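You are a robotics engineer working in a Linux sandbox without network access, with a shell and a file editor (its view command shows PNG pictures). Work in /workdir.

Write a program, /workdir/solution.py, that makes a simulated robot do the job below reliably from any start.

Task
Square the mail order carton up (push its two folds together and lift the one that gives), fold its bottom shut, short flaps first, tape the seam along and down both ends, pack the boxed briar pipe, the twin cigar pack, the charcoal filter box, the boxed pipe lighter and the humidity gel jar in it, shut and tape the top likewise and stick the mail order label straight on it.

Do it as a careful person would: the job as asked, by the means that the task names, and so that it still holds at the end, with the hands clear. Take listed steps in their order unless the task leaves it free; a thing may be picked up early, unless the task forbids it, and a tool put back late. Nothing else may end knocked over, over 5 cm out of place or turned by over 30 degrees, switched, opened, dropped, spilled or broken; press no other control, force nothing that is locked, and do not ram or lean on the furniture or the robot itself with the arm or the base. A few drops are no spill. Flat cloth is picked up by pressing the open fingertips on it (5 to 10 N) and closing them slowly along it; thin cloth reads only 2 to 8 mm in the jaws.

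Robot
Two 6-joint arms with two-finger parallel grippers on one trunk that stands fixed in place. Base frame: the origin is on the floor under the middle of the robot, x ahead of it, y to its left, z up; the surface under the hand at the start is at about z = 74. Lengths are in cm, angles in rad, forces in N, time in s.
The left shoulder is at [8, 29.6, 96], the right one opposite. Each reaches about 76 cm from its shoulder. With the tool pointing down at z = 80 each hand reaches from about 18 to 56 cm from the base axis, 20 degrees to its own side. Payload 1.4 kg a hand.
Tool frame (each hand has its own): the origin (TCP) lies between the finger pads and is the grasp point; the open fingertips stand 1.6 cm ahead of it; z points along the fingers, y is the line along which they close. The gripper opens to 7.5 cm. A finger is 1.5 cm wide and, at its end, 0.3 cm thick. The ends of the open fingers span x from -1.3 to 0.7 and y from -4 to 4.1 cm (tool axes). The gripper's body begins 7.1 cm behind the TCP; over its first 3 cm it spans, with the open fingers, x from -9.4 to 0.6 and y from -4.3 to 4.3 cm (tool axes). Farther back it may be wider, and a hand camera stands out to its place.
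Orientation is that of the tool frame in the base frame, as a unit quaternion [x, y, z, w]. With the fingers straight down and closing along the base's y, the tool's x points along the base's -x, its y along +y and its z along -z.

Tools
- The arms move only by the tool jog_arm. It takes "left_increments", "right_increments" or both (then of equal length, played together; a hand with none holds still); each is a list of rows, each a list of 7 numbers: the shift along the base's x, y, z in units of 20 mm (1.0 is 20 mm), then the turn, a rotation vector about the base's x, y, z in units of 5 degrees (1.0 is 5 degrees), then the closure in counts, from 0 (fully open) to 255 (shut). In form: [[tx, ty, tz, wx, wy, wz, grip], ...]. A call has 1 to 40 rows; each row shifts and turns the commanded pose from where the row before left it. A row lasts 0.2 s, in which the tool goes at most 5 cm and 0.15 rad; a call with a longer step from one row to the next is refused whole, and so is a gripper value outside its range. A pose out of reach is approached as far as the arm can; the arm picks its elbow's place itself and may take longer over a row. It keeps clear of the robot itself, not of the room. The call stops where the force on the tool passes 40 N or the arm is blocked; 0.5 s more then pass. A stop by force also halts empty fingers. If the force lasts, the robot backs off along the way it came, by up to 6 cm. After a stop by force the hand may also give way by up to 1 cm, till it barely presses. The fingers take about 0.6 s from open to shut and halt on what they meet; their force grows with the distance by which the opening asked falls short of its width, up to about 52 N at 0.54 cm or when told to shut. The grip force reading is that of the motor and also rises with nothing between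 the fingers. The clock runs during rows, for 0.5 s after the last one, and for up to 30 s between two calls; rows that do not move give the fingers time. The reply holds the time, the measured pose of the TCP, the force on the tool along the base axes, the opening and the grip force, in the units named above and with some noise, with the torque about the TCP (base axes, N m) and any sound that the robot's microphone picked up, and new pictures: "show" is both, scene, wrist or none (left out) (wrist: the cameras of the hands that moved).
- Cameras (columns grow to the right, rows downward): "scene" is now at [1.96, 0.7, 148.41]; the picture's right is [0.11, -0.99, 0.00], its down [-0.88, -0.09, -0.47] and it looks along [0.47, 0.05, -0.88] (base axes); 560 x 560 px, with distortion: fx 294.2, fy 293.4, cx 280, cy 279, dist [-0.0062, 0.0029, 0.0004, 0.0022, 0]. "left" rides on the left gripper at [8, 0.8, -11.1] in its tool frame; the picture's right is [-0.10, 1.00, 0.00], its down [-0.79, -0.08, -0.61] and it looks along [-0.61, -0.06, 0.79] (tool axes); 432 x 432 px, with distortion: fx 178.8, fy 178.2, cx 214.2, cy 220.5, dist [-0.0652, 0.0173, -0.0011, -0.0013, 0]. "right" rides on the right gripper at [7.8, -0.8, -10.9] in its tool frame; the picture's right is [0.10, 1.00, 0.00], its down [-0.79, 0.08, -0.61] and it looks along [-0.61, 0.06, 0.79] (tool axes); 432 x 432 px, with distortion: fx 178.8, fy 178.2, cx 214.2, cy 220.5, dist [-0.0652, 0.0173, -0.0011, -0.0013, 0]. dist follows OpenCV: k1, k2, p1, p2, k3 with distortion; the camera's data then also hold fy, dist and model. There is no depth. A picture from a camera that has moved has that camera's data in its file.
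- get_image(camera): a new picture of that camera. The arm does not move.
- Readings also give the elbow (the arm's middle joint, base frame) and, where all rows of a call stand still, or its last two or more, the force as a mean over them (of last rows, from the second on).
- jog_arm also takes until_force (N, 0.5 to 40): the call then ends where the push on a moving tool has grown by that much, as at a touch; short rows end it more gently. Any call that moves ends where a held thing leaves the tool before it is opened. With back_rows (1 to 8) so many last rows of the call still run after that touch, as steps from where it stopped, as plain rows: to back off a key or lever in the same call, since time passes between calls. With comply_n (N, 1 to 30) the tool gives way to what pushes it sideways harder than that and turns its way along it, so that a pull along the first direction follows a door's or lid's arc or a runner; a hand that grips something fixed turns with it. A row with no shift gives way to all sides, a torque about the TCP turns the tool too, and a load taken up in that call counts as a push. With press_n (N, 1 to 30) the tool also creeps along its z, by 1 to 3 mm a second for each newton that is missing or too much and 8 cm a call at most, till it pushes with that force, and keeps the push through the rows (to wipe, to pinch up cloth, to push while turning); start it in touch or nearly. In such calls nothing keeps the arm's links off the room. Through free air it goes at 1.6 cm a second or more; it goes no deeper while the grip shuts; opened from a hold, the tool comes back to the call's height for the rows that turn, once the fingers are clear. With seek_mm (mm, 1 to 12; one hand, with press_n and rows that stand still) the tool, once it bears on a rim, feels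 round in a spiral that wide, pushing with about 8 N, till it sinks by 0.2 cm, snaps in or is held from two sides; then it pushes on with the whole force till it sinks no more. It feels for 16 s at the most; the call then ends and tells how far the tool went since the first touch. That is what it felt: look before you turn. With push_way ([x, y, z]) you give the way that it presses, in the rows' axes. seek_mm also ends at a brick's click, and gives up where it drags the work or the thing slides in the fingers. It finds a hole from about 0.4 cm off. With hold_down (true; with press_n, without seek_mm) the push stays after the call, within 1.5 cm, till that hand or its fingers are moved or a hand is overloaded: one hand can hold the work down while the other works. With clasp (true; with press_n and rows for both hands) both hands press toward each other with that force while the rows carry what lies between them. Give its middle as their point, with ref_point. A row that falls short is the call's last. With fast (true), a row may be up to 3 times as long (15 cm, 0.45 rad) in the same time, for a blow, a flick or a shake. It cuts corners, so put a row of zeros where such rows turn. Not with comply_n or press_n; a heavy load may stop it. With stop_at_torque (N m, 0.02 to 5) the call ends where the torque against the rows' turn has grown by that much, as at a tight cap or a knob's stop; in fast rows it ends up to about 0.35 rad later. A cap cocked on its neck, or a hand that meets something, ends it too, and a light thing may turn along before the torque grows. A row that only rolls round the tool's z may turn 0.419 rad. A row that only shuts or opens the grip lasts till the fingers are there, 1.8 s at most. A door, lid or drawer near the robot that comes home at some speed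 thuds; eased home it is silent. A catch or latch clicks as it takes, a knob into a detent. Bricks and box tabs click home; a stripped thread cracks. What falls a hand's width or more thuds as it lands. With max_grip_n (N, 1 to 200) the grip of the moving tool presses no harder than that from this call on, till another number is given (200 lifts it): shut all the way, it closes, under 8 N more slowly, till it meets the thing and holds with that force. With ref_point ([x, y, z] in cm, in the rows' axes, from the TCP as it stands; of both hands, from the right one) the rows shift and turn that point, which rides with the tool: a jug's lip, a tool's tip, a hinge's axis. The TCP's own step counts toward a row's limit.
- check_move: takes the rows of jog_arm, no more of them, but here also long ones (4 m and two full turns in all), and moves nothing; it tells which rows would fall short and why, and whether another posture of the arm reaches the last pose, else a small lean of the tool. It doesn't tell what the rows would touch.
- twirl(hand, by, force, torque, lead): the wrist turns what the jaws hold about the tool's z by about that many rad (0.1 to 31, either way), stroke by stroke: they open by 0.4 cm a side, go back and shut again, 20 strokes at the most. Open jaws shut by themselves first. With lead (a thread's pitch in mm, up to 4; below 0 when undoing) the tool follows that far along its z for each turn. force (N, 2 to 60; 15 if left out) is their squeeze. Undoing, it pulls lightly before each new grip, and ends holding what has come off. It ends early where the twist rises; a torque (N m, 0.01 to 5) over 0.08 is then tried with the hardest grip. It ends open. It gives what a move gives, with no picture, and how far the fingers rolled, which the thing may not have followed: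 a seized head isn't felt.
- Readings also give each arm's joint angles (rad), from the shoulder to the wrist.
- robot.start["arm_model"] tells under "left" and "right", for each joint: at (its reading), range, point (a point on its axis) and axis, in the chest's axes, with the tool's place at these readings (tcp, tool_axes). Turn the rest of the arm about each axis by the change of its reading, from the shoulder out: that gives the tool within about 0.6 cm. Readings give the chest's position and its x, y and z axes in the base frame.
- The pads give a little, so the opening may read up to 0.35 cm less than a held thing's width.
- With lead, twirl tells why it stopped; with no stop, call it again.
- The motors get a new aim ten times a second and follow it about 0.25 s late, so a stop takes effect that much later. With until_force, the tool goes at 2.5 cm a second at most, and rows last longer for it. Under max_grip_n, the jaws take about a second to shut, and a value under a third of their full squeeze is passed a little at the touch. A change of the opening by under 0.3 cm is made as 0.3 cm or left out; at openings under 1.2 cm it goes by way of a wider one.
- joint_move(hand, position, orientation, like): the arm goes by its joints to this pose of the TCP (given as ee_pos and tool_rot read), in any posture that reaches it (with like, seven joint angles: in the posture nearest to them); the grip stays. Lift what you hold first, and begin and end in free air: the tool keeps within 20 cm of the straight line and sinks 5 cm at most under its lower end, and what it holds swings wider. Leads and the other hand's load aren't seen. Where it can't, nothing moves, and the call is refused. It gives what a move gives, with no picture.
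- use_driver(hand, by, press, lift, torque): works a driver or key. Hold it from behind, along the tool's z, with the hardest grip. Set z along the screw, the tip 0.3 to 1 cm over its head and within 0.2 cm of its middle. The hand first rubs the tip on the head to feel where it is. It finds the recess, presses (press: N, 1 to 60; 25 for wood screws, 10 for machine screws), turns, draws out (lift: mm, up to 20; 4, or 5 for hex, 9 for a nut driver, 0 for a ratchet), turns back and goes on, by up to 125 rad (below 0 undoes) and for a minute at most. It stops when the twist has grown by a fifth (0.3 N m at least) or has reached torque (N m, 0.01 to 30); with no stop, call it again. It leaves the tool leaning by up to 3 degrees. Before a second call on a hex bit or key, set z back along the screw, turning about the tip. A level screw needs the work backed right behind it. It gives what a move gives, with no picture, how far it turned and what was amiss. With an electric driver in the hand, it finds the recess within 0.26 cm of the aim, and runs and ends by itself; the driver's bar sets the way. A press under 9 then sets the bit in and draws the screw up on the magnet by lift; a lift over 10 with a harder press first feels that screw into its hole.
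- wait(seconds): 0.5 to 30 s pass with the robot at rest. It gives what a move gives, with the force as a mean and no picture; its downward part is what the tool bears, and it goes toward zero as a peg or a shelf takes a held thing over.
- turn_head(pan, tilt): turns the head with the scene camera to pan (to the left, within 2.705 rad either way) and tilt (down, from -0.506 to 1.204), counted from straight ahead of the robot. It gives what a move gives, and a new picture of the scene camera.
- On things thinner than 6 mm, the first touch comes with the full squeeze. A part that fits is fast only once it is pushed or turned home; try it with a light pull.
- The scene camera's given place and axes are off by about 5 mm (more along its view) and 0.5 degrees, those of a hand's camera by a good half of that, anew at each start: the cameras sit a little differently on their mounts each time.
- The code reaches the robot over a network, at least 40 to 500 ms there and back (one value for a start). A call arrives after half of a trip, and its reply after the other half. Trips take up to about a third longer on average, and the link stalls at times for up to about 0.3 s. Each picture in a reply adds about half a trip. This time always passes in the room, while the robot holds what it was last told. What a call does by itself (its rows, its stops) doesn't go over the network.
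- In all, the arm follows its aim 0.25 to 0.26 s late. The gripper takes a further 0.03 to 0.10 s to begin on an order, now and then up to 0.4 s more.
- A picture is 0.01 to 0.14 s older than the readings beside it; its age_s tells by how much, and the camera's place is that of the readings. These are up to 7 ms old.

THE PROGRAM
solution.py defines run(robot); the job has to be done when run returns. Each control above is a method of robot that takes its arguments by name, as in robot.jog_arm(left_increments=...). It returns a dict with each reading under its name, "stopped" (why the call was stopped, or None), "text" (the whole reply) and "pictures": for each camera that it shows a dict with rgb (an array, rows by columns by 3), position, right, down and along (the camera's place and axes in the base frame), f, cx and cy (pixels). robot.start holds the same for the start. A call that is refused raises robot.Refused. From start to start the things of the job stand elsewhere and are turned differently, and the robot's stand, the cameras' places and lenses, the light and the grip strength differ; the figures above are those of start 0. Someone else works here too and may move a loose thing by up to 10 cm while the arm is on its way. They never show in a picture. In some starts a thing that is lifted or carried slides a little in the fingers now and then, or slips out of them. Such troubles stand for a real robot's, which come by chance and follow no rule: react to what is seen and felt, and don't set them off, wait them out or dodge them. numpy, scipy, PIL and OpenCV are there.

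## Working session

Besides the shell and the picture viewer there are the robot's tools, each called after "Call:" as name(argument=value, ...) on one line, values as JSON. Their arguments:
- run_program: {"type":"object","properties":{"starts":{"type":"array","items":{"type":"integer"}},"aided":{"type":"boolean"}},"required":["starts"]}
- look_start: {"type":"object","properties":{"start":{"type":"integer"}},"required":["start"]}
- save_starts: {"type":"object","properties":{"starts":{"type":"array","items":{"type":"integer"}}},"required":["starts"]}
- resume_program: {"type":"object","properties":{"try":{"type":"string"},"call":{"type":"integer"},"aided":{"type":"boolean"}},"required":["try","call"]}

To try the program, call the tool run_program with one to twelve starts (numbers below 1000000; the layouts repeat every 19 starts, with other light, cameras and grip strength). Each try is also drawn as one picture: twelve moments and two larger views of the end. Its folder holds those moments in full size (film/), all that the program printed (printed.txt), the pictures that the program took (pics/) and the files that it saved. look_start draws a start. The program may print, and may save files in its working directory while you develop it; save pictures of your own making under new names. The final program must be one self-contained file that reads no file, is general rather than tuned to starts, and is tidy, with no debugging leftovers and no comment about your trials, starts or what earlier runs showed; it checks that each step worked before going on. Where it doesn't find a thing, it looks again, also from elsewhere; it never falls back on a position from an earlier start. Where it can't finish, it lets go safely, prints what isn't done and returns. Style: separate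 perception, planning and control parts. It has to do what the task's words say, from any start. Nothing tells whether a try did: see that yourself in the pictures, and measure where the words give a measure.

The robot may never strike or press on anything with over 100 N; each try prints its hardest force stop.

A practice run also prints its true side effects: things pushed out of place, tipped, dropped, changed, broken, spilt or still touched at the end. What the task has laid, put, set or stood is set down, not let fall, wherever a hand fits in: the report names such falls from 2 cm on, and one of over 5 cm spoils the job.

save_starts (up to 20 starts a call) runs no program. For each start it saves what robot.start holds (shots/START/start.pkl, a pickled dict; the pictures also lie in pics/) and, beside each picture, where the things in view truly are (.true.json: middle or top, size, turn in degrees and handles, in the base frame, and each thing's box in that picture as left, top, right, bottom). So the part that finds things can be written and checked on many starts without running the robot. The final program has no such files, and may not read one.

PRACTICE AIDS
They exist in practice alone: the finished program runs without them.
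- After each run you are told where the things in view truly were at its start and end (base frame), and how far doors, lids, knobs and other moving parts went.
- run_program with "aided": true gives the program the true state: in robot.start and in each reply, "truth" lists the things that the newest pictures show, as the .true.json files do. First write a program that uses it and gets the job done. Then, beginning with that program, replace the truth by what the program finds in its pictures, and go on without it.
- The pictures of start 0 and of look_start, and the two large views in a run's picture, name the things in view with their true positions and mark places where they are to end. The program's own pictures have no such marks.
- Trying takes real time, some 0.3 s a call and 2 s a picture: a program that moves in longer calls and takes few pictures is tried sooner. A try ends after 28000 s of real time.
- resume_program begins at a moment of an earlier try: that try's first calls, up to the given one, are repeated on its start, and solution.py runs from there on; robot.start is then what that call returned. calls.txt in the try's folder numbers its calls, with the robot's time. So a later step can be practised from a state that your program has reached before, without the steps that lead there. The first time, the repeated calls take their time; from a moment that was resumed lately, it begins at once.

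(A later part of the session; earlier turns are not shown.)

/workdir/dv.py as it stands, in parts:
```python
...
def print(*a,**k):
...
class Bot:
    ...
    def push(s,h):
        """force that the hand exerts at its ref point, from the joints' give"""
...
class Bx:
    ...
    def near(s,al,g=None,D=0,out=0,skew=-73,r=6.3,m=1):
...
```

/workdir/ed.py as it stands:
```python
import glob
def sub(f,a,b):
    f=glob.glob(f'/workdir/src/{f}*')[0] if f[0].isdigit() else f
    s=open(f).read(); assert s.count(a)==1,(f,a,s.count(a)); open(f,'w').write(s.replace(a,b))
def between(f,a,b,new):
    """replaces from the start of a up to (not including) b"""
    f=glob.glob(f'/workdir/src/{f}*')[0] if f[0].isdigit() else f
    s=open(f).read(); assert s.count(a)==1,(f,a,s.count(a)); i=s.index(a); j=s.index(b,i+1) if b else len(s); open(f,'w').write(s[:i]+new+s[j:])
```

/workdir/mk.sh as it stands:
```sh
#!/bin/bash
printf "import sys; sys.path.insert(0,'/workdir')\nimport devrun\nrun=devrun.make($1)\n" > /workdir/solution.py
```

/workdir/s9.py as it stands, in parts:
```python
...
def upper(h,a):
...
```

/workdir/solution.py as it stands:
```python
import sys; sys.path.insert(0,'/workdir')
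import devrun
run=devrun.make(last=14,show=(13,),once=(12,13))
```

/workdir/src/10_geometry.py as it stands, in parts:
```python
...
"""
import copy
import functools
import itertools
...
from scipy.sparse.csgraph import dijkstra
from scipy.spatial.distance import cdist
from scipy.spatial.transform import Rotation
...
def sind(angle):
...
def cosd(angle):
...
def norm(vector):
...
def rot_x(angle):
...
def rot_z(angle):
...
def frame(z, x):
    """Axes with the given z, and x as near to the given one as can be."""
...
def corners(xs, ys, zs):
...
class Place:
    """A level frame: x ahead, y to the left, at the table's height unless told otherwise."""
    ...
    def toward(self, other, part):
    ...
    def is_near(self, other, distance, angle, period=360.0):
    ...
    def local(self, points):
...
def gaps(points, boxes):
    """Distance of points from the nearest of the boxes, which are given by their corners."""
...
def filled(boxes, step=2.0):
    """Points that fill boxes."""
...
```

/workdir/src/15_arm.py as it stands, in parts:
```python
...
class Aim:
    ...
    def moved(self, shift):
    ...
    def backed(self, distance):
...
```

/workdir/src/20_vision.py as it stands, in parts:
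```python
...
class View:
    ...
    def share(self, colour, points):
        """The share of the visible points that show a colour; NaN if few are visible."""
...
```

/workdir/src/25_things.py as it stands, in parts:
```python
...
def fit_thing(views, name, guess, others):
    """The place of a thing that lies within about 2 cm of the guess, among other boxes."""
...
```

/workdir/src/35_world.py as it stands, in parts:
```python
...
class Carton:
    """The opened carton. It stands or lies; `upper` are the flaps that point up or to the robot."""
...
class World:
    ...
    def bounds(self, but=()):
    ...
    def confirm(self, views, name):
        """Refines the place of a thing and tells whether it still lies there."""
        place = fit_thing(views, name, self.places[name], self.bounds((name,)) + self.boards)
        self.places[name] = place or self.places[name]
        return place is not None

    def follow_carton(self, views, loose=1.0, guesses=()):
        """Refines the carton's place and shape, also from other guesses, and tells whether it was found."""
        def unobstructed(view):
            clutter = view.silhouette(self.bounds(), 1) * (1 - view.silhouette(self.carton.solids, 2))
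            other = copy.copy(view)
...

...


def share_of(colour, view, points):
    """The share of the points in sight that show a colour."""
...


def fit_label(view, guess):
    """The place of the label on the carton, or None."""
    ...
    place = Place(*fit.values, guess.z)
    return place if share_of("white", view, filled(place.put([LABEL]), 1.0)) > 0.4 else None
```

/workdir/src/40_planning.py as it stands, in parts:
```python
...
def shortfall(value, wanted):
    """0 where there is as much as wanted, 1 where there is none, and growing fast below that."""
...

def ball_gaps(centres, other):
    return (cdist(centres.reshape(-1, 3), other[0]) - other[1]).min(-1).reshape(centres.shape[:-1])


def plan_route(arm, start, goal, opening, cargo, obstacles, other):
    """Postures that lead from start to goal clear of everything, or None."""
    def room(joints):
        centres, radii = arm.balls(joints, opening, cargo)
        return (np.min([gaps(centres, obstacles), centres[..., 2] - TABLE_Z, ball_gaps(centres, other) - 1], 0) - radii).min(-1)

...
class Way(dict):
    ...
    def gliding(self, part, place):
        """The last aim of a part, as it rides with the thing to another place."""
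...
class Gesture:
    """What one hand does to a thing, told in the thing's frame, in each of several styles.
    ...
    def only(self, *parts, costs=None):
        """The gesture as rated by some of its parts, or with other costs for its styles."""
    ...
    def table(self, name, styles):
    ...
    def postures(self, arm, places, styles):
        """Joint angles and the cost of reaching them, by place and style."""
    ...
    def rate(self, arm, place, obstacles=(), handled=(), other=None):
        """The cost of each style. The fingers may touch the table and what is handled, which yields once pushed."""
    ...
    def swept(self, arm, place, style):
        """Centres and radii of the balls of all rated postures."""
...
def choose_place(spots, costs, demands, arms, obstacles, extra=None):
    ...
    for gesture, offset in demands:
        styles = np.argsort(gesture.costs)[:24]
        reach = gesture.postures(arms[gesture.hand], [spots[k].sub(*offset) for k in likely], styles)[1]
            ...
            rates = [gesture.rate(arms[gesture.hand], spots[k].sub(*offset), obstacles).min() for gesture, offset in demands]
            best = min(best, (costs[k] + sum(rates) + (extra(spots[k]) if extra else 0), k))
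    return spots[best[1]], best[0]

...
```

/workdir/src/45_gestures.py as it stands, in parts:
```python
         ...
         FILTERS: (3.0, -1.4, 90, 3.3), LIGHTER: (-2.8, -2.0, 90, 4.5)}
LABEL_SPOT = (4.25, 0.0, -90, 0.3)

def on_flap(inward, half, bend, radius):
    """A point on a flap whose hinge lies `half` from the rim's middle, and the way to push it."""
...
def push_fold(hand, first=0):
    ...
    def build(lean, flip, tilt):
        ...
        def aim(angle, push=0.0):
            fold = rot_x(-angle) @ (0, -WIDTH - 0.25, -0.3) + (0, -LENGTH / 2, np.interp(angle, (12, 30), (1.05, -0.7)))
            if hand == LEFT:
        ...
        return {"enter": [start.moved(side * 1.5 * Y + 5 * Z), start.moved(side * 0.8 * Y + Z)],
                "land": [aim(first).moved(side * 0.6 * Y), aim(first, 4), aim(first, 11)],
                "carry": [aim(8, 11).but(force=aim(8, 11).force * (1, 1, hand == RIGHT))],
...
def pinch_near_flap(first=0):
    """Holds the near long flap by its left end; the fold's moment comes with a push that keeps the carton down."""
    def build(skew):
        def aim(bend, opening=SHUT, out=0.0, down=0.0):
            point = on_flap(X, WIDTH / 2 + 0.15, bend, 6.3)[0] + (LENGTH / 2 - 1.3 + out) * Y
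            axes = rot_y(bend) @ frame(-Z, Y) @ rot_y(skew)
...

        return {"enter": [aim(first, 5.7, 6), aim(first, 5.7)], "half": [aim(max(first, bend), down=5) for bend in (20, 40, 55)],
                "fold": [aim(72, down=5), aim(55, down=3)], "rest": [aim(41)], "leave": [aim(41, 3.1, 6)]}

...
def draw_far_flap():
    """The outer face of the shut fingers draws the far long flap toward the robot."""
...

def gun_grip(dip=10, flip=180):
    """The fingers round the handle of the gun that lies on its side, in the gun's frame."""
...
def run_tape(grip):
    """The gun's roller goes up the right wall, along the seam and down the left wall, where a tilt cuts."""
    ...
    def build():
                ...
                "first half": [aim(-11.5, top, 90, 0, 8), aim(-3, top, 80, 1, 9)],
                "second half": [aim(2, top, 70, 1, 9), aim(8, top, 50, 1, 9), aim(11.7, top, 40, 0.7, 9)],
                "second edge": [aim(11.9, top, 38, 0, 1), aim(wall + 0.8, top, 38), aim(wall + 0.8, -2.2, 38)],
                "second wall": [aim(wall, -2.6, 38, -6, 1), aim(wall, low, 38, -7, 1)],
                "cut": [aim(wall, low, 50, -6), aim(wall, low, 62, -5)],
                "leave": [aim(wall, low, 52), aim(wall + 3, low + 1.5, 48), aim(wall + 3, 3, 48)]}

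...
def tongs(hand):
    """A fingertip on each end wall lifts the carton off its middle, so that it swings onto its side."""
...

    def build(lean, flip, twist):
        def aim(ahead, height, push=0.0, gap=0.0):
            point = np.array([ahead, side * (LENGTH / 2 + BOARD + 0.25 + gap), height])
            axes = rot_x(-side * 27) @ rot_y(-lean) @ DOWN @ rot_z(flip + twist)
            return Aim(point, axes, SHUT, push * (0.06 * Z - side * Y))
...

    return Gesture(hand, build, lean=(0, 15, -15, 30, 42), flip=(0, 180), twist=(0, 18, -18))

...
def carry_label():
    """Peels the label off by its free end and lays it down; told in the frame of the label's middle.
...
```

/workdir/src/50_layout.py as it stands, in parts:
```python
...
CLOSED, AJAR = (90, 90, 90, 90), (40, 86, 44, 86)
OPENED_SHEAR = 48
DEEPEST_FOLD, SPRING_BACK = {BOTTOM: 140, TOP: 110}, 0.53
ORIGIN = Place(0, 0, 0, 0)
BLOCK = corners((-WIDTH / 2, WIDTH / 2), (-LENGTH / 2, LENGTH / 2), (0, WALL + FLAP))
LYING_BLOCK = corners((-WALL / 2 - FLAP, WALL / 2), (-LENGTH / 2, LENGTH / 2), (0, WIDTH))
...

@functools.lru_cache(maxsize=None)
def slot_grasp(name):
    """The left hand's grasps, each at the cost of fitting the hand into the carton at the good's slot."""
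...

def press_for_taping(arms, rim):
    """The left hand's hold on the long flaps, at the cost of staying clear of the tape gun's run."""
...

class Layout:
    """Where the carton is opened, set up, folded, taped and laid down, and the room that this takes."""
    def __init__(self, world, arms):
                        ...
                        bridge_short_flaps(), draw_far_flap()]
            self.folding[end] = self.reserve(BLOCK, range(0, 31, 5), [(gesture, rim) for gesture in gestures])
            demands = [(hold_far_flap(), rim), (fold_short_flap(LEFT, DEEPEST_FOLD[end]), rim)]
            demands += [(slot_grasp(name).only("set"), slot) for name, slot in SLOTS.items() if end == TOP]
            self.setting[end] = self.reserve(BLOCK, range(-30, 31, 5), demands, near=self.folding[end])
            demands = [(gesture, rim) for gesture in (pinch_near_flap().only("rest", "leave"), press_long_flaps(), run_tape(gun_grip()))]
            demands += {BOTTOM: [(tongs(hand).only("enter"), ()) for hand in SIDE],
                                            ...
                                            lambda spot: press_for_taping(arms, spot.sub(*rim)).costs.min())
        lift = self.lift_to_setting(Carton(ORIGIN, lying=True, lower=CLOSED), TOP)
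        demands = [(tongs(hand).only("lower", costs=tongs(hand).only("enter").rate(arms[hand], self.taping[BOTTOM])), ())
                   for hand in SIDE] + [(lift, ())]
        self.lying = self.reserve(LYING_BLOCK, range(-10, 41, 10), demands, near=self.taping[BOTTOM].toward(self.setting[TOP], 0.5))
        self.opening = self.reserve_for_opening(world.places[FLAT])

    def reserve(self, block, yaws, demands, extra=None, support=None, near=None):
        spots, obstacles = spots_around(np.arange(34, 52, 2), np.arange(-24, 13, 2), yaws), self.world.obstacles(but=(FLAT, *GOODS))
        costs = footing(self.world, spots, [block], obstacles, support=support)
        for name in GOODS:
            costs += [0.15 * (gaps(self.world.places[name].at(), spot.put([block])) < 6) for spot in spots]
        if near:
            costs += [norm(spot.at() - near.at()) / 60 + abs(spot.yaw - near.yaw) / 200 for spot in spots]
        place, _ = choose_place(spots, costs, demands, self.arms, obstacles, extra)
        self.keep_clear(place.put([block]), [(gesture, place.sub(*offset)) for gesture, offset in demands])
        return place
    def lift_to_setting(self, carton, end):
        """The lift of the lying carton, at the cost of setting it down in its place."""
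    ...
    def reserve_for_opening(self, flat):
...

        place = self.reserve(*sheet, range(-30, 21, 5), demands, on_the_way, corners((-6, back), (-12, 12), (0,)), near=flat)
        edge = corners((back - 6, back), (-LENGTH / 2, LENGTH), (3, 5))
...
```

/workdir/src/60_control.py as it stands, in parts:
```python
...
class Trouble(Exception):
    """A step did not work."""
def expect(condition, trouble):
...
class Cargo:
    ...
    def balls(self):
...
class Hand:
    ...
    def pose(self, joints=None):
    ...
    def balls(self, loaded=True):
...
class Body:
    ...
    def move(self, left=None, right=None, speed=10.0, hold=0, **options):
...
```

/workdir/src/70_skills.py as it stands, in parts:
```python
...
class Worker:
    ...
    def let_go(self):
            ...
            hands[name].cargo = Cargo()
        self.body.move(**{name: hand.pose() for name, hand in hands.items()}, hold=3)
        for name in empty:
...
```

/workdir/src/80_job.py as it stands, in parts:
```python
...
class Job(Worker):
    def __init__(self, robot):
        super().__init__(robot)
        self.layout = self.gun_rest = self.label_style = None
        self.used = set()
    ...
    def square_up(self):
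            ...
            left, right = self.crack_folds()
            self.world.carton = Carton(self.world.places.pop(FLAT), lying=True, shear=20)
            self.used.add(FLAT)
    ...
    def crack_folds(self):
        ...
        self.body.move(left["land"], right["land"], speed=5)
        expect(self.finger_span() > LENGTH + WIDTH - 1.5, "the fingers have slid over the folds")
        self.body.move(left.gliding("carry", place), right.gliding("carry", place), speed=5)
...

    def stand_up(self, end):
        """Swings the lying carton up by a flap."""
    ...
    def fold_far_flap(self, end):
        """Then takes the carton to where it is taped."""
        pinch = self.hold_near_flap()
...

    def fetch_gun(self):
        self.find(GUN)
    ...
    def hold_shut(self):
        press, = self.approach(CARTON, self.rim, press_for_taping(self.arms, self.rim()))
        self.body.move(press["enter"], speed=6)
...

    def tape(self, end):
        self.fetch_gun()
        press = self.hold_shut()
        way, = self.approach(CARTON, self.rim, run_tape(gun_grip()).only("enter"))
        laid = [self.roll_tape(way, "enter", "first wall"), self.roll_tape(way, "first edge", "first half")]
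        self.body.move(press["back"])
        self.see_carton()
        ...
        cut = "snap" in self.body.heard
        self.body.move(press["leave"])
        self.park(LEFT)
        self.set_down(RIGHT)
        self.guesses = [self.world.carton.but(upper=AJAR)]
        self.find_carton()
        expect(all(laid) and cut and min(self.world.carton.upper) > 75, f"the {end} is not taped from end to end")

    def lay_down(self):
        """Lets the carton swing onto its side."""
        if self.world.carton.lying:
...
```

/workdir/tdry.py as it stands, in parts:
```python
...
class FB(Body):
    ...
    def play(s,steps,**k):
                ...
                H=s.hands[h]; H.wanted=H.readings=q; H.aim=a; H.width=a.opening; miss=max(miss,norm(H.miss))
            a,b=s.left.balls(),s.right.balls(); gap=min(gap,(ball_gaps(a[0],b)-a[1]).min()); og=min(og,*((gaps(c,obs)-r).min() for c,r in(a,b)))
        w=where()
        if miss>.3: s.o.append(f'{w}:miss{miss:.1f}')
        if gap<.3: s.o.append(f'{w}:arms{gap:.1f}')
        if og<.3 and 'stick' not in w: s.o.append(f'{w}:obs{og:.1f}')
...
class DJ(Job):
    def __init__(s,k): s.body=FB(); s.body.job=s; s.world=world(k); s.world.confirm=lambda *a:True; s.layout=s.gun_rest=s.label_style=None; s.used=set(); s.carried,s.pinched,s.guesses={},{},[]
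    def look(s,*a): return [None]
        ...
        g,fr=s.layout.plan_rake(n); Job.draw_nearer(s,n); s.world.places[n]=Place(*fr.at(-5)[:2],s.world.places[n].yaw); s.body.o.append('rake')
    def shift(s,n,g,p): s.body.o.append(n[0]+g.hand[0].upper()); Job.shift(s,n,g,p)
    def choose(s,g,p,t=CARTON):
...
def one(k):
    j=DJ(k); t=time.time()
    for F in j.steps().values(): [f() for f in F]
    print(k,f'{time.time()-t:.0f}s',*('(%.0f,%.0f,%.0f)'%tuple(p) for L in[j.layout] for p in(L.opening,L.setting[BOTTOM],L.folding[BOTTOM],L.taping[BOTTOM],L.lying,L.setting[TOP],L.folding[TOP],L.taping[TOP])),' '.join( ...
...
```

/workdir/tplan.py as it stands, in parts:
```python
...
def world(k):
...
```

View /workdir/v/a.png

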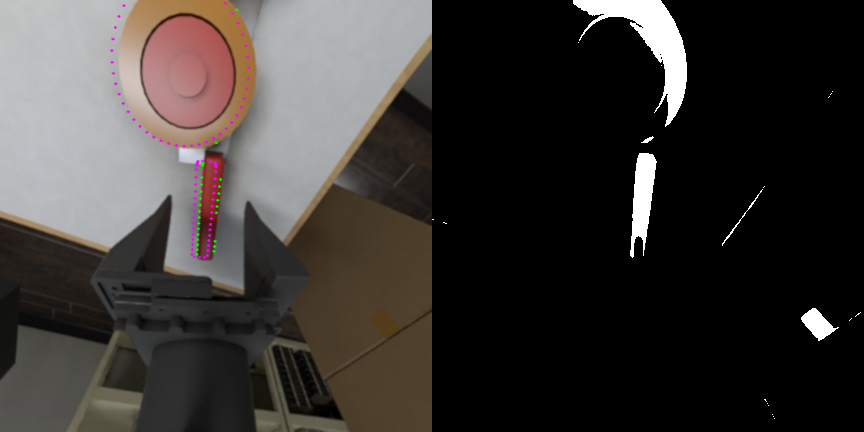

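```bash
cd /workdir; export OMP_NUM_THREADS=1; cat > e.py <<'E'
from ed import *
between('35','''        """Refines the place of a thing and tells''','    def follow_carton','''        """Refines the place of a thing and tells whether it still lies there."""
        for some in (views, *([view] for view in views[::-1])):
            place = fit_thing(some, name, self.places[name], self.bounds((name,)) + self.boards)
            if place:
                self.places[name] = place
                return True
        return False

''')
between('35','def share_of','def fit_label','')
sub('35','''    return place if share_of("white", view, filled(place.put([LABEL]), 1.0)) > 0.4 else None''','''    return place if view.share("white", *place.put([corners(range(-5, 6), range(-3, 4), (0,))])) > 0.4 else None''')
sub('45','LABEL_SPOT = (4.25,','LABEL_SPOT = (3.7,')
sub('45','(12, 30), (1.05, -0.7)','(12, 30), (0.8, -0.7)')
sub('45','''[aim(first).moved(side * 0.6 * Y), aim(first, 4), aim(first, 11)]''','''[aim(first).moved(side * gap * Y) for gap in (0.6, -0.7)] + [aim(first, 4), aim(first, 11)]''')
between('45','''@functools.lru_cache(maxsize=None)
def press_long_flaps''','def gun_grip','''def pressing_axes(tilt, lean, slew):
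    return rot_z(slew) @ rot_x(-lean) @ frame(-sind(tilt) * X - cosd(tilt) * Z, Z)


@functools.lru_cache(maxsize=None)
def press_long_flaps():
    """The fingers' slanted backs hold both long flaps shut.

    They slide along the seam as they sink, so that the flaps' edges do not catch on them.
    """
    def build(lean, slew):
        def aim(ahead, left, height, push=0.0):
            axes = pressing_axes(np.interp(height, (2, 5), (31, 40)), lean, slew)
            return Aim(np.array([ahead, left, height]), axes, SHUT, -push * Z, np.array([-1.9, 0, 0.5]))

        return {"enter": [aim(-3.6, 2, 11.5), aim(-3.6, 2, 8)],
                "press": [aim(-3.8, 4, 5.3, 6), aim(-4, 5.7, 3.2, 13), aim(-3.3, 6.5, 1, 18), aim(-2.6, 6.5, 0.5, 20)],
                "leave": [aim(-2.6, 6.5, 0.7), aim(-1, 6.5, 3.5)]}

    return Gesture(LEFT, build, lean=(20, 12, 28), slew=(0, -10, 10))


@functools.lru_cache(maxsize=None)
def steady_carton():
    """Shut fingertips press the closed carton onto the table, so that it stands the tape gun's push."""
    def build(lean, slew, tilt):
        aim = Aim(np.array([3.5, -1.0, 0.6]), pressing_axes(tilt, lean, slew))
        aside = aim.moved((3.5, 0, 3))
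        return {"enter": [aside], "press": [aim.moved(1.5 * Z), aim, aim.but(force=-20 * Z)], "leave": [aim, aside]}

    return Gesture(LEFT, build, lean=(10, 20, 0, 28), slew=(0, -15, 15), tilt=(34, 25, 42))


''')
sub('45','''aim(8, top, 50, 1, 9), aim(11.7, top, 40, 0.7, 9)],
                "second edge": [aim(11.9, top, 38, 0, 1), aim(wall + 0.8, top, 38), aim(wall + 0.8, -2.2, 38)],''','''aim(8, top, 50, 1, 9)],
                "second edge": [aim(8, top, 50, 1, 9), aim(11.7, top, 40, 0.7, 9), aim(11.9, top, 38, 0, 1),
                                aim(wall + 0.8, top, 38), aim(wall + 0.8, -2.2, 38)],''')
sub('45','aim(wall + 3, 3, 48)]','aim(wall + 3, 3, 56)]')
between('50','def press_for_taping','class Layout','''def beside_tape_gun(gesture, arms, rim):
    """A gesture of the left hand, at the cost of staying clear of the gun's run. Arms that push need more room."""
    run, pressing = run_tape(gun_grip()), gesture is press_long_flaps()
    early = [("press", 1.0, ("enter", "first wall", "first half"))]
    late = [("enter", 2.5, ("second half",)), ("press", 4.5, ("second edge", "second wall", "cut", "leave"))]
    for part, margin, meanwhile in early if pressing else late:
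        centres, radii = run.only(*meanwhile).swept(arms[RIGHT], rim, 0)
        gesture = gesture.only("enter", costs=gesture.only(part).rate(arms[LEFT], rim, other=(centres, radii + margin * (radii > 0))))
    return gesture


''')
between('50','''            demands = [(gesture, rim) for gesture in (pinch_near_flap().only("rest", "leave")''','        lift = self.lift_to_setting(Carton','''            before = (*PRESSING_OFFSET[end], rim[3])
            demands = [(pinch_near_flap().only("rest", "leave"), before), (press_long_flaps(), before), (run_tape(gun_grip()), rim)]
            demands += {BOTTOM: [(tongs(hand).only("enter"), ()) for hand in SIDE],
                        TOP: [(carry_label().only("lay", "rub"), np.add(rim, LABEL_SPOT))]}[end]
            self.taping[end] = self.reserve(
                [BLOCK, *ORIGIN.sub(*PRESSING_OFFSET[end]).put([BLOCK])], range(38, 66, 3), demands,
                lambda spot: beside_tape_gun(steady_carton(), arms, spot.sub(*rim).sub(yaw=-3)).costs.min())
''')
sub('50','''OPENED_SHEAR = 48
''','''OPENED_SHEAR = 48
# The carton slides into its taping place as its long flaps are pressed shut.
PRESSING_OFFSET = {BOTTOM: (2.1, -2.4, 7), TOP: (0.5, -0.8, 3)}
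''')
sub('50','self.reserve(BLOCK, range(0, 31, 5)','self.reserve([BLOCK], range(0, 31, 5)')
sub('50','self.reserve(BLOCK, range(-30','self.reserve([BLOCK], range(-30')
sub('50','self.reserve(LYING_BLOCK,','self.reserve([LYING_BLOCK],')
sub('50','self.reserve(*sheet,','self.reserve(sheet,')
sub('50','def reserve(self, block,','def reserve(self, blocks,')
sub('50','spots, [block], obstacles','spots, blocks, obstacles')
sub('50','spot.put([block])','spot.put(blocks)')
sub('50','place.put([block])','place.put(blocks)')
sub('40','ball_gaps(centres, other) - 1]','ball_gaps(centres, other) - 2]')
sub('80','press_for_taping(self.arms, self.rim())','beside_tape_gun(press_long_flaps(), self.arms, self.rim())')
between('80','''        self.body.move(press["back"])''','        self.park(LEFT)','''        self.body.move(press["leave"])
        steady, = self.approach(CARTON, self.rim, beside_tape_gun(steady_carton(), self.arms, self.rim()))
        way = way.at(self.rim())
        laid += [self.roll_tape(way, "second half")]
        self.body.move(steady["press"], speed=5)
        laid += [self.roll_tape(way, "second edge", "second wall", "cut", "leave")]
        cut = "snap" in self.body.heard
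        self.body.move(steady["leave"])
''')
between('80','''        """Then takes the carton to where it is taped."""''','    def fetch_gun','''        self.body.move(self.hold_near_flap()["fold"][-1], speed=5)
        self.push_flap(draw_far_flap())
        self.note(upper=AJAR)
        self.park(RIGHT)
        self.bring_to_taping(end)
        expect(min(self.world.carton.upper) > 25, "the long flaps are not folded")

    def bring_to_taping(self, end):
        carton, place = self.world.carton, self.layout.taping[end].sub(*PRESSING_OFFSET[end])
        if LEFT in self.pinched or carton.upper[0] < 60 and not carton.place.is_near(place, 3.5, 7):
            self.body.move(self.hold_near_flap()["rest"], speed=5)
            self.glide(LEFT, place)
            self.release(LEFT)
            self.find_carton()

''')
sub('80','''    def tape(self, end):
''','''    def tape(self, end):
        self.bring_to_taping(end)
''')
between('80','''        expect(self.finger_span() > LENGTH + WIDTH - 1.5''','''    def stand_up''','''        del self.world.places[FLAT]
        self.expect_folds_held()
        self.body.move(left.gliding("carry", place), right.gliding("carry", place), speed=5)
        left, right = left.at(place), right.at(place)
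        for push_left, push_right in zip(left["push"], right["push"]):
            self.expect_folds_held()
            self.body.move(left["carry"] + [push_left], right["carry"] + [push_right], hold=3)
            self.expect_folds_held()
            self.body.move(left["crack"], right["crack"], speed=6, hold=2)
            if self.finger_span() < LENGTH + WIDTH - 1.7:
                return left, right
        self.body.move(left["land"][::-1], right["land"][::-1], speed=5)
        raise Trouble("the folds did not give")

    def expect_folds_held(self):
        expect(self.finger_span() > LENGTH + WIDTH - 3, "the fingers have slid over the folds")

''')
sub('80','Carton(self.world.places.pop(FLAT), lying=True, shear=20)','Carton(self.layout.opening, lying=True, shear=20)')
sub('80','self.layout = self.gun_rest = self.label_style = None','self.layout = self.gun_rest = None')
E
python3 e.py; sed -i 's/s.gun_rest=s.label_style=None/s.gun_rest=None/' tdry.py; time python3 tdry.py 'range(19)' 2>&1 | sort -n
```

```text
0 51s (42,4,0) (34,-14,0) (34,-14,10) (40,-14,44) (40,-4,30) (34,0,20) (42,-12,15) (46,-16,47) fL lL pL tR tape266:arms0.1 roll_tape253:arms0.2 tape260r=1.6 roll_tape253:obs-1.0 roll_tape253:obs-0.1 tape266:arms-0.3 roll_tape253:arms-0.3 stick_lab309r=1.3
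1 52s (50,-4,-5) (34,-16,-5) (36,-16,10) (42,-6,56) (40,-4,30) (34,0,15) (40,-16,10) (46,-12,47) gL fL cL pL fL crack_fol108:obs-0.0 lay_down281r=7.5 fL tape260r=3.4 tape260:obs-0.2 roll_tape253:obs-1.7 roll_tape253:obs-1.2 tape266:arms-0.3 roll_tape253:arms-0.3 stick_lab309r=1.3
2 40s (48,-8,0) (44,-4,5) (44,-14,5) (48,-6,53) (50,-8,10) (42,10,5) (46,-14,10) (50,-4,62) gL fL pL crack_fol101r=1.2 fold_left186r=1.2 push_flap169l=1.6 tR tape260r=5.2 tape266:arms-0.3 roll_tape253:arms-0.3 lay_down281r=19.8 pack295l=1.4 tape260r=2.9 tR
3 50s (40,10,10) (38,-12,0) (36,-14,10) (42,-6,56) (44,-2,30) (34,2,15) (42,-12,15) (50,-6,62) fL lL cL crack_fol101r=2.4 tR lay_down281r=7.5 tape260r=3.7 roll_tape253:obs0.3 stick_lab309r=3.4 tR
4 59s (42,12,0) (34,-14,0) (34,-14,10) (42,-6,56) (40,-4,30) (34,2,0) (42,-12,15) (44,-12,44) gL lL cL pL lay_down281r=7.5 fL bring_to_227:obs-0.7 bring_to_228:obs-0.3 tape260r=2.6 tape260:obs0.2 roll_tape253:obs-1.2 roll_tape253:obs-0.7 tape266:arms-0.3 roll_tape253:arms-0.3 stick_lab309r=1.4
5 58s (46,-8,10) (42,-6,5) (42,-16,5) (46,-6,53) (50,-4,20) (40,10,5) (44,-12,15) (50,-6,62) gL fL cL pL tR tape260r=2.7 tape266:arms0.1 roll_tape253:arms0.2 lay_down281r=13.4 tape260r=2.9 stick_lab309r=1.4 tR
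6 60s (46,0,-10) (40,-10,0) (40,-16,5) (44,-10,53) (48,-4,20) (40,4,-5) (42,-12,15) (50,-8,59) fL rake rake pL draw_near69r=4.4 rake cR stage57r=1.4 cL crack_fol101r=3.4 crack_fol101:obs-0.2 crack_fol103:obs-1.3 crack_fol104:obs-1.3 crack_fol105:obs-1.3 crack_fol108:obs-0.6 tR lay_down281r=11.1 pack295l=1.5 roll_tape253:obs0.1 tR
7 48s (46,0,-10) (38,-12,0) (38,-14,10) (42,-8,56) (46,-2,30) (36,4,10) (42,-12,15) (50,-6,59) fL pL lL tR lay_down281r=9.2 tape260r=1.9 roll_tape253:obs-0.6 roll_tape253:obs-0.1
8 50s (46,4,-10) (38,-12,0) (40,-16,5) (44,-8,53) (48,0,30) (40,8,0) (42,-12,15) (50,-6,62) gL rake pL fR fL tR lay_down281r=9.0 pack295l=1.3 tape260r=3.6 tR
9 55s (44,10,-5) (34,-10,5) (34,-10,15) (42,-6,56) (40,-2,30) (34,2,15) (42,-12,15) (46,-12,47) fL pL tR lay_down281r=7.5 tape266:arms-0.3 roll_tape253:arms-0.3 stick_lab309r=1.3
10 46s (46,6,-10) (42,-10,0) (42,-20,0) (46,-14,50) (50,-14,10) (46,4,0) (44,-20,10) (50,-4,62) fL cL lR lL pR cL crack_fol101l=3.3 push_flap169l=1.5 tR tape260r=2.6 tape266:arms-0.3 roll_tape253:arms-0.3 lay_down281r=16.5 pack295l=2.1 pL pack295l=2.1 tape260r=2.9 stick_lab309r=1.2 tR
11 57s (42,8,5) (34,-12,0) (34,-12,15) (42,-6,56) (40,-2,30) (34,2,15) (42,-12,15) (46,-8,50) gL pL fL crack_fol101l=3.9 crack_fol103:obs0.2 tR lay_down281r=7.5 bring_to_227:obs-0.3 bring_to_228:obs0.1 tape266:arms0.1 roll_tape253:arms0.2 tR
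12 57s (46,0,-10) (36,-10,0) (36,-10,15) (40,-10,50) (42,-6,30) (34,0,20) (42,-12,15) (42,-14,38) fL cL pL lL crack_fol108:obs-0.0 tape260r=2.0 roll_tape253:obs-0.8 roll_tape253:obs-0.3 bring_to_227:obs-0.8 bring_to_228:obs-0.4 tape260r=3.3 tape260:obs-0.1 roll_tape253:obs-1.7 roll_tape253:obs-1.2 tape266:arms-0.3 roll_tape253:arms-0.3 roll_tape253:obs0.1 stick_lab309r=1.7
13 44s (46,6,-10) (34,-14,0) (34,-14,10) (42,-6,56) (40,-2,30) (34,2,15) (42,-12,15) (46,-12,47) pL lay_down281r=7.5 roll_tape253:obs-0.8 tape266:arms-0.3 roll_tape253:arms-0.3 stick_lab309r=2.9
14 44s (46,2,-10) (40,-10,0) (40,-22,0) (46,-10,50) (50,-2,30) (40,2,-5) (44,-12,15) (50,-4,62) lL tR tape266:arms-0.3 roll_tape253:arms-0.3 lay_down281r=11.2 pack295l=1.3 tape260r=2.9 tR
15 48s (48,-14,0) (42,-10,0) (42,-20,0) (48,-8,53) (50,-14,10) (46,6,0) (44,-22,10) (50,-4,62) fL fL crack_fol101l=3.6 push_flap169l=1.5 tR tape260r=5.4 tape266:arms-0.3 roll_tape253:arms-0.3 lay_down281r=20.8 pack295l=4.6 pack295l=4.5 fL pack295l=1.7 fold_left186r=1.9 tape260r=2.9
16 55s (44,4,-5) (36,-14,0) (38,-14,10) (42,-8,56) (46,-2,30) (38,4,-5) (40,-16,10) (48,-6,53) gL lL cL fL lL lay_down281r=9.2 pack295l=1.2 pL stage63l=3.0 tape260r=1.6 roll_tape253:obs-0.5 roll_tape253:obs0.0 tape266:arms0.1 roll_tape253:arms0.2 stick_lab309r=2.1
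17 75s (42,12,5) (34,-12,5) (34,-12,15) (42,-6,56) (38,-6,30) (36,2,0) (34,-24,0) (48,-4,59) lL pR crack_fol108:obs-4.3 square_up92:obs-1.6 square_up95:obs-1.6 lay_down281r=7.8 cL stage63l=2.5 pL gL stage63l=1.6 draw_near69l=2.6 rake fL lL bring_to_227:obs-0.1 stick_lab309r=31.4
18 44s (44,6,5) (36,-14,0) (36,-14,10) (42,-8,56) (44,-8,30) (36,4,15) (42,-12,15) (50,-10,59) gL pL cL fL tR lay_down281r=9.2 tape260r=1.8 roll_tape253:obs-0.4 roll_tape253:obs0.1 tape266:arms0.1 roll_tape253:arms0.2 tR
real	8m24.912s
user	15m28.283s
sys	0m54.377s
```

```bash
cd /workdir; export OMP_NUM_THREADS=1; cat > t8.py <<'E'
from tplan import *
from tgap import NM,draw
nm=lambda i:NM[i] if i<len(NM) else 'h%d'%i
def low(g,p,st=0):
    arm=arms[g.hand]; q,re=(x[0,0] for x in g.postures(arm,[p],[st])); names=[n for n in g.rated for a in g.ways[st][n]]
    C,R=arm.balls(q,0,g.cargo); G=gaps(C,TRUNK)-R; o=[]
    for b in np.argsort(G.min(0))[:3]: a=G[:,b].argmin(); o.append(f'{names[a]}:{nm(b)} {G[a,b]:.1f}@{C[a,b].round()}')
    return '%.1f'%re,*o
for dip in(10,0,-10,20):
  for p in(Place(44,-10,50,84.3),Place(48,-8,55,84.3),Place(44,-8,58,92.6)): print(dip,tuple(p),*low(run_tape(gun_grip(dip)),p))
for st in range(3): print(*low(pinch_near_flap().only('rest','leave'),Place(44,-10,53,84.3),st))
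for k in range(19):
    w=world(k); l=w.places[LEAFLET]; print(k,'leaflet foot',l.at(-9.6,-21)[:2].round(),l.at(-9.6,21)[:2].round(),'feeder',np.round(tuple(w.places[FEEDER])),'table edge at y0 %.0f'%(w.table.x-(35+(0-w.table.y)*sind(w.table.yaw))/cosd(w.table.yaw)),'yaw %.0f'%w.table.yaw)
E
python3 t8.py
```

```text
10 (44, -10, 50) 0.0 second wall:cam -0.0@[18. -5. 90.] second wall:mnt 0.3@[17. -3. 91.] second wall:h28 0.5@[15.  4. 92.]
10 (48, -8, 55) 0.0 second wall:h28 1.3@[18.  4. 92.] second wall:h26 1.8@[17.  5. 93.] second wall:mnt 2.7@[19. -3. 92.]
10 (44, -8, 58) 0.0 second edge:wr0 3.9@[  7.  -3. 114.] second edge:wr1 3.9@[  7.  -2. 117.] second edge:wr2 3.9@[  7.  -2. 120.]
0 (44, -10, 50) 0.5 second wall:h28 -0.4@[16.  4. 91.] second wall:mnt 0.5@[18. -3. 91.] second wall:h26 0.9@[15.  5. 92.]
0 (48, -8, 55) 0.6 second wall:h26 1.3@[18.  4. 92.] second wall:h28 1.6@[19.  3. 91.] second wall:pitch 1.6@[ 11. -10.  96.]
0 (44, -8, 58) 0.0 second edge:wr0 5.3@[  8.  -5. 108.] second edge:wr1 5.3@[  8.  -5. 112.] second edge:wr2 5.3@[  8.  -5. 115.]
-10 (44, -10, 50) 4.4 second wall:pitch -1.0@[ 10. -11.  93.] second wall:h28 -0.5@[17.  3. 90.] second wall:h26 0.0@[16.  4. 91.]
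-10 (48, -8, 55) 4.2 second wall:pitch -1.0@[ 12. -12.  93.] second wall:wr0 0.6@[15. -5. 94.] second wall:body 0.9@[15. -5. 94.]
-10 (44, -8, 58) 0.0 enter:u.5 5.6@[ 16. -31. 107.] second wall:cam 6.3@[22. -6. 96.] second wall:mnt 6.8@[20. -5. 97.]
20 (44, -10, 50) 0.0 second wall:cam -0.4@[17. -5. 92.] second wall:h28 1.3@[15.  5. 92.] second wall:mnt 1.6@[15. -2. 93.]
20 (48, -8, 55) 0.0 second wall:h28 1.6@[18.  5. 92.] second wall:cam 2.0@[20. -5. 92.] second wall:mnt 2.4@[19. -3. 93.]
20 (44, -8, 58) 0.1 second edge:wr0 3.0@[  6.  -0. 115.] second edge:wr1 3.0@[  6.   1. 119.] second edge:wr2 3.0@[  6.   2. 121.]
0.1 leave:cam -3.3@[15.  4. 86.] leave:mnt -0.8@[17.  4. 88.] leave:mnt 0.4@[18.  5. 90.]
0.2 leave:cam -3.5@[15.  3. 85.] leave:mnt -1.2@[16.  3. 87.] leave:mnt -0.2@[17.  4. 89.]
0.0 leave:cam -2.7@[16.  5. 87.] leave:mnt -0.1@[17.  5. 90.] leave:mnt 1.4@[19.  6. 91.]
0 leaflet foot [ 58. -13.] [60. 29.] feeder [ 65. -36.   7.] table edge at y0 18 yaw 5
1 leaflet foot [ 63. -39.] [68.  3.] feeder [ 47. -51.  -8.] table edge at y0 19 yaw -8
2 leaflet foot [ 82. -18.] [78. 24.] feeder [ 70. -33.   5.] table edge at y0 33 yaw 5
3 leaflet foot [ 74. -17.] [67. 24.] feeder [ 71. -31.  23.] table edge at y0 23 yaw 10
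4 leaflet foot [ 60. -36.] [70.  5.] feeder [ 45. -46. -13.] table edge at y0 20 yaw -13
5 leaflet foot [ 76. -20.] [78. 22.] feeder [ 74. -42.  -5.] table edge at y0 30 yaw 4
6 leaflet foot [ 73. -24.] [77. 18.] feeder [ 66. -38. -30.] table edge at y0 28 yaw -6
7 leaflet foot [ 73. -22.] [69. 20.] feeder [ 68. -34. -13.] table edge at y0 24 yaw 5
8 leaflet foot [ 73. -28.] [76. 14.] feeder [ 60. -37. -11.] table edge at y0 28 yaw -5
9 leaflet foot [ 64. -24.] [69. 18.] feeder [ 49. -35.  -8.] table edge at y0 19 yaw -8
10 leaflet foot [ 75. -46.] [79. -5.] feeder [ 63. -53. -21.] table edge at y0 33 yaw -12
11 leaflet foot [ 66. -11.] [62. 31.] feeder [ 60. -30. -22.] table edge at y0 18 yaw -2
12 leaflet foot [ 57. -35.] [64.  6.] feeder [ 44. -48. -10.] table edge at y0 16 yaw -10
13 leaflet foot [ 65. -14.] [65. 28.] feeder [ 68. -28. -14.] table edge at y0 19 yaw 0
14 leaflet foot [ 75. -22.] [77. 20.] feeder [ 62. -36.  -3.] table edge at y0 30 yaw -3
15 leaflet foot [ 76. -38.] [81.  4.] feeder [ 68. -50. -24.] table edge at y0 33 yaw -7
16 leaflet foot [ 64. -42.] [73. -1.] feeder [ 49. -52. -12.] table edge at y0 25 yaw -13
17 leaflet foot [ 41. -57.] [ 58. -19.] feeder [ 20. -59. -32.] table edge at y0 16 yaw -32
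18 leaflet foot [ 73. -29.] [71. 13.] feeder [ 63. -40. -25.] table edge at y0 23 yaw 2
```

```bash
cd /workdir; export OMP_NUM_THREADS=1; cat > e.py <<'E'
from ed import *
sub('45','''        def aim(bend, opening=SHUT, out=0.0, down=0.0):
            point = on_flap(X, WIDTH / 2 + 0.15, bend, 6.3)[0]''','''        def aim(bend, opening=SHUT, out=0.0, down=0.0):
            point = on_flap(X, WIDTH / 2 + 0.15, bend, 6.3 + 0.6 * out)[0]''')
sub('45','aim(first, 5.7, 6)','aim(first, 5.7, 4.5)')
sub('45','aim(41, 3.1, 6)','aim(41, 3.1, 4)')
sub('45','''    def build(lean, slew, tilt):
        aim = Aim(np.array([3.5, -1.0, 0.6])''','''    def build(lean, slew, tilt, left):
        aim = Aim(np.array([3.5, left, 0.6])''')
sub('45','tilt=(34, 25, 42))','tilt=(34, 25, 42), left=(-2, 0.5))')
sub('tdry.py','''    def shift(s,n,g,p)''','''    def tape(s,end): s.end=end; Job.tape(s,end)
    def hold_shut(s):
        s.note(place=s.world.carton.place.sub(yaw=-2)); p=Job.hold_shut(s); s.note(place=s.layout.taping[s.end]); return p
    def shift(s,n,g,p)''')
sub('tdry.py','''    for F in j.steps().values(): [f() for f in F]''','''    quick=len(sys.argv)>3
    for i,F in enumerate(j.steps().values()):
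        if quick and i==1: j.lay_out(); [j.world.places.pop(n) for n in GOODS]
        elif not(quick and 6<=i<=10): [f() for f in F]''')
E
python3 e.py; time python3 tdry.py 'range(19)' 1.2 q 2>&1 | sort -n
```

```text
0 54s (42,4,0) (34,-14,0) (34,-14,10) (38,-14,41) (40,-4,30) (34,0,20) (40,-12,15) (44,-16,44) tR tape266:arms0.1 roll_tape253:arms0.1 tape266:arms-0.2 roll_tape253:arms-0.4 roll_tape253:arms0.1 tape269:arms0.1 stick_lab309r=1.2
1 54s (50,-4,-5) (34,-16,-5) (36,-16,10) (42,-8,53) (40,-4,30) (34,0,15) (40,-16,10) (44,-14,47) crack_fol108:obs-0.0 tape266:arms0.1 roll_tape253:arms0.1 stick_lab309r=1.2
2 36s (48,-8,0) (44,-4,5) (44,-14,5) (48,-6,50) (50,-8,10) (42,10,5) (46,-14,10) (50,-6,62) crack_fol101r=1.2 fold_left186r=1.2 push_flap169l=1.6 tR tape266:arms-0.2 roll_tape253:arms-0.4 roll_tape253:arms0.1 tape269:arms0.1 tR
3 55s (40,10,10) (38,-12,0) (36,-14,10) (42,-8,53) (44,-4,30) (34,2,15) (40,-12,15) (50,-6,62) crack_fol101r=2.4 tR stick_lab309r=3.3 tR
4 59s (42,12,0) (34,-14,0) (34,-14,10) (42,-8,53) (40,-4,30) (34,2,0) (38,-12,15) (44,-10,47) roll_tape253:obs0.1 tape266:arms0.2 roll_tape253:arms0.2 stick_lab309r=1.4
5 58s (46,-8,10) (42,-6,5) (42,-16,5) (46,-6,53) (50,-4,20) (40,10,5) (44,-12,15) (50,-6,62) tR tape266:arms0.1 roll_tape253:arms0.1 stick_lab309r=1.3 tR
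6 63s (46,0,-10) (40,-10,0) (40,-16,5) (44,-10,50) (48,-4,20) (40,4,-5) (42,-12,15) (48,-6,59) crack_fol101r=3.4 crack_fol101:obs-0.2 crack_fol103:obs-1.3 crack_fol104:obs-1.3 crack_fol105:obs-1.3 crack_fol108:obs-0.6 tR tape266:arms0.1 roll_tape253:arms0.1 tR
7 51s (46,0,-10) (38,-12,0) (38,-14,10) (42,-8,53) (46,-2,30) (36,4,10) (40,-12,15) (48,-4,59) tR
8 54s (46,4,-10) (38,-12,0) (40,-16,5) (44,-8,53) (48,0,30) (40,8,0) (42,-8,20) (48,-10,59) tR tR
9 62s (44,10,-5) (34,-10,5) (34,-10,15) (42,-8,53) (40,-4,30) (34,0,15) (38,-12,15) (46,-12,50) tR tape266:arms0.1 roll_tape253:arms0.1 stick_lab309r=1.3
10 38s (46,6,-10) (42,-10,0) (42,-20,0) (48,-10,50) (50,-2,-10) (46,4,0) (44,-20,10) (50,-6,62) push_flap169l=1.5 tR tape266:arms-0.2 roll_tape253:arms-0.4 roll_tape253:arms0.1 tape269:arms0.1 lay_down281r=2.8 stick_lab309r=1.2 tR
11 64s (42,8,5) (34,-10,5) (34,-10,15) (42,-8,53) (40,-2,30) (34,2,15) (38,-12,15) (46,-6,56) crack_fol101l=1.7 crack_fol103:obs0.2 tR tR
12 63s (46,0,-10) (34,-10,5) (34,-10,15) (40,-10,50) (42,-6,30) (34,0,20) (40,-12,15) (42,-16,38) crack_fol108:obs-0.0 roll_tape253:obs0.1 tape266:arms-0.2 roll_tape253:arms-0.4 roll_tape253:obs-0.3 roll_tape253:arms0.1 tape269:arms0.1 stick_lab309r=1.7
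13 52s (46,6,-10) (34,-14,0) (34,-14,10) (42,-8,53) (40,-2,30) (34,2,15) (40,-12,15) (46,-6,56) 
14 49s (46,2,-10) (40,-10,0) (40,-22,0) (46,-6,53) (50,-2,30) (40,2,-5) (44,-12,15) (50,-6,62) tR tape266:arms0.1 roll_tape253:arms0.1 tR
15 35s (48,-14,0) (42,-10,0) (42,-20,0) (48,-10,50) (50,-14,10) (46,6,0) (44,-22,10) (50,-8,62) push_flap169l=1.5 tR tape266:arms-0.2 roll_tape253:arms-0.4 roll_tape253:arms0.1 tape269:arms0.1 lay_down281r=2.8 fold_left186r=1.9
16 57s (44,4,-5) (36,-14,0) (38,-14,10) (42,-8,53) (46,-2,30) (38,4,-5) (40,-16,10) (48,-4,59) stick_lab309r=2.1
17 62s (42,12,5) (34,-10,5) (34,-10,15) (42,-6,56) (38,-6,30) (36,2,0) (34,-24,0) (48,-4,59) crack_fol108:obs-4.3 square_up92:obs-1.6 square_up95:obs-1.6 stick_lab309r=29.0
18 45s (44,6,5) (36,-14,0) (36,-14,10) (42,-8,53) (44,-8,30) (36,2,15) (38,-12,15) (48,-8,59) tR tR
real	8m36.606s
user	14m54.394s
sys	1m38.898s
```

```bash
cd /workdir; export OMP_NUM_THREADS=1; cat > e.py <<'E'
from ed import *
sub('45','''aim(8, top, 50, 1, 9)],
                "second edge": [aim(8, top, 50, 1, 9), ''','''aim(9.5, top, 44, 1, 9)],
                "second edge": [aim(9.5, top, 44, 1, 9), ''')
sub('45','''    def build(lean, flip, twist):
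        def aim(ahead, height''','''    def build(lean, flip, twist, tilt):
        def aim(ahead, height''')
sub('45','rot_x(-side * 27)','rot_x(-side * tilt)')
sub('45','twist=(0, 18, -18))','twist=(0, 18, -18), tilt=(27, 20))')
between('40','''            best = min(best, (costs[k] + sum''','    return spots[best[1]]','''            if costs[k] + sum(rates) < best[0]:
                best = min(best, (costs[k] + sum(rates) + (extra(spots[k]) if extra else 0), k))
''')
between('40','def ball_gaps','def plan_route','''def ball_gaps(centres, other):
    """Distance of points from the nearest of the balls, which are given as centres and radii."""
    sizes = np.ceil(2 * other[1]) / 2
    return np.min([cKDTree(other[0][sizes == size]).query(centres, distance_upper_bound=size + 12)[0] - size
                   for size in np.unique(sizes)], 0).clip(max=12)


''')
sub('10','from scipy.spatial.distance','from scipy.spatial import cKDTree\nfrom scipy.spatial.distance')
sub('10','import copy\n','import contextlib\nimport copy\n')
between('70','''        self.body.move(**{name: hand.pose() for name, hand in hands.items()}, hold=3)''',None,'''        moves = [lambda: self.body.move(**{name: hand.pose() for name, hand in hands.items()}, hold=3)]
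        for move, names in ((self.back_off, empty), (self.park, empty), (self.set_down, self.carried), (self.park, SIDE)):
            moves += [functools.partial(move, name) for name in names]
        for move in moves:
            with contextlib.suppress(Trouble):
                move()

    def back_off(self, name):
        hand = self.body.hands[name]
        if hand.width > 0.1:
            self.body.grip(name, min(hand.width + 2.5, WIDE))
        self.body.move(**{name: hand.aim.backed(5)}, speed=5)

''')
E
python3 e.py; time python3 tdry.py '[0,2,10,13]' 1.2 q 2>&1 | sort -n; ./mk.sh "last=14,show=()"
```

```text
0 33s (42,4,0) (34,-14,0) (34,-14,10) (38,-16,41) (40,-4,30) (34,0,20) (40,-12,15) (44,-16,47) tR tape266:arms0.1 roll_tape253:arms0.1 roll_tape253:obs0.3 tape266:arms0.1 roll_tape253:arms0.1 stick_lab309r=1.2
2 27s (48,-8,0) (44,-4,5) (44,-14,5) (48,-6,47) (50,-8,10) (42,10,5) (46,-14,10) (50,-6,62) crack_fol101r=1.2 fold_left186r=1.2 push_flap169l=1.6 tR tape263l=2.8 tape266:arms-1.6 roll_tape253:arms-1.1 roll_tape253:arms-0.0 tape269:arms-0.0 tR
10 27s (46,6,-10) (42,-10,0) (42,-20,0) (46,-12,47) (50,-2,-10) (46,4,0) (44,-20,10) (50,-6,62) push_flap169l=1.5 tR tape266:arms-0.2 roll_tape253:arms-0.4 roll_tape253:arms0.1 tape269:arms0.1 stick_lab309r=1.2 tR
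13 33s (46,6,-10) (34,-14,0) (34,-14,10) (38,-14,41) (40,-4,30) (34,2,15) (40,-12,15) (46,-8,56) tape266:arms0.1 roll_tape253:arms0.1 stick_lab309r=1.5
real	1m6.077s
user	1m57.628s
sys	0m1.177s
```

```bash
cd /workdir; export OMP_NUM_THREADS=1; cat > e.py <<'E'
from ed import *
between('50','''            self.taping[end] = self.reserve(
''','        lift = self.lift_to_setting(Carton','''            blocks = [BLOCK, *ORIGIN.sub(*PRESSING_OFFSET[end]).put([BLOCK])]
            self.taping[end] = self.reserve(blocks, range(38, 66, 3), demands, bias=self.crossing)
''')
sub('50','''    def reserve(self, blocks, yaws, demands, extra=None, support=None, near=None):''','''    def crossing(self, spot):
        """The cost of a seam that points at the left arm, so that the tape gun ends its run there."""
        return 2.5 * shortfall(spot.local(self.arms[LEFT].shoulder)[0] + 4, 20)

    def reserve(self, blocks, yaws, demands, extra=None, support=None, bias=None):''')
sub('50','''        if near:
            costs += [norm(spot.at() - near.at()) / 60 + abs(spot.yaw - near.yaw) / 200 for spot in spots]''','''        if bias:
            costs += [bias(spot) for spot in spots]''')
sub('50','near=self.folding[end])','bias=near(self.folding[end]))')
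sub('50','near=self.taping[BOTTOM].toward(self.setting[TOP], 0.5))','bias=near(self.taping[BOTTOM].toward(self.setting[TOP], 0.5)))')
sub('50','near=flat)','bias=near(flat))')
sub('50','class Layout:','''def near(place):
    return lambda spot: norm(spot.at() - place.at()) / 60 + abs(spot.yaw - place.yaw) / 200


class Layout:''')
sub('50','(run_tape(gun_grip()), rim)]','\n                       (run_tape(gun_grip()), rim), (steady_carton(), rim)]')
sub('40','np.argsort(gesture.costs)[:24]','np.argsort(gesture.costs)[:60]')
sub('tdry.py','''gap=min(gap,(ball_gaps(a[0],b)-a[1]).min())''','''g=ball_gaps(a[0],b)-a[1]; who=g.argmin() if g.min()<gap else who; gap=min(gap,g.min())''')
sub('tdry.py',"arms{gap:.1f}","arms{gap:.1f}#{who}")
E
python3 e.py; sed -i 's/ *$//' src/*.py; time python3 tdry.py '[0,2,10,13]' 1.2 q 2>&1 | sort -n
```

```text
0 32s (42,4,0) (34,-14,0) (34,-14,10) (38,-18,53) (42,-4,30) (34,0,20) (40,-12,15) (44,-16,47) tR roll_tape253:obs0.3 tape266:arms0.1#11 roll_tape253:arms0.1#11 stick_lab309r=1.2
2 21s (48,-8,0) (44,-4,5) (44,-14,5) (50,-8,56) (50,12,-10) (42,10,5) (46,-14,10) (50,-8,62) crack_fol101r=1.2 fold_left186r=1.2 push_flap169l=1.6 tR tape266:arms0.1#11 roll_tape253:arms0.1#11 lay_down281r=4.0 tR
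10 21s (46,6,-10) (42,-10,0) (42,-20,0) (48,-12,56) (50,8,-10) (46,4,0) (44,-20,10) (50,-8,62) push_flap169l=1.5 tR tape266:arms0.1#11 roll_tape253:arms0.1#11 lay_down281r=3.2 stick_lab309r=1.2 tR
13 26s (46,6,-10) (34,-14,0) (34,-14,10) (42,-8,59) (40,-4,30) (34,2,15) (40,-12,15) (46,-10,56) stick_lab309r=2.2
real	0m58.704s
user	1m38.095s
sys	0m1.959s
```

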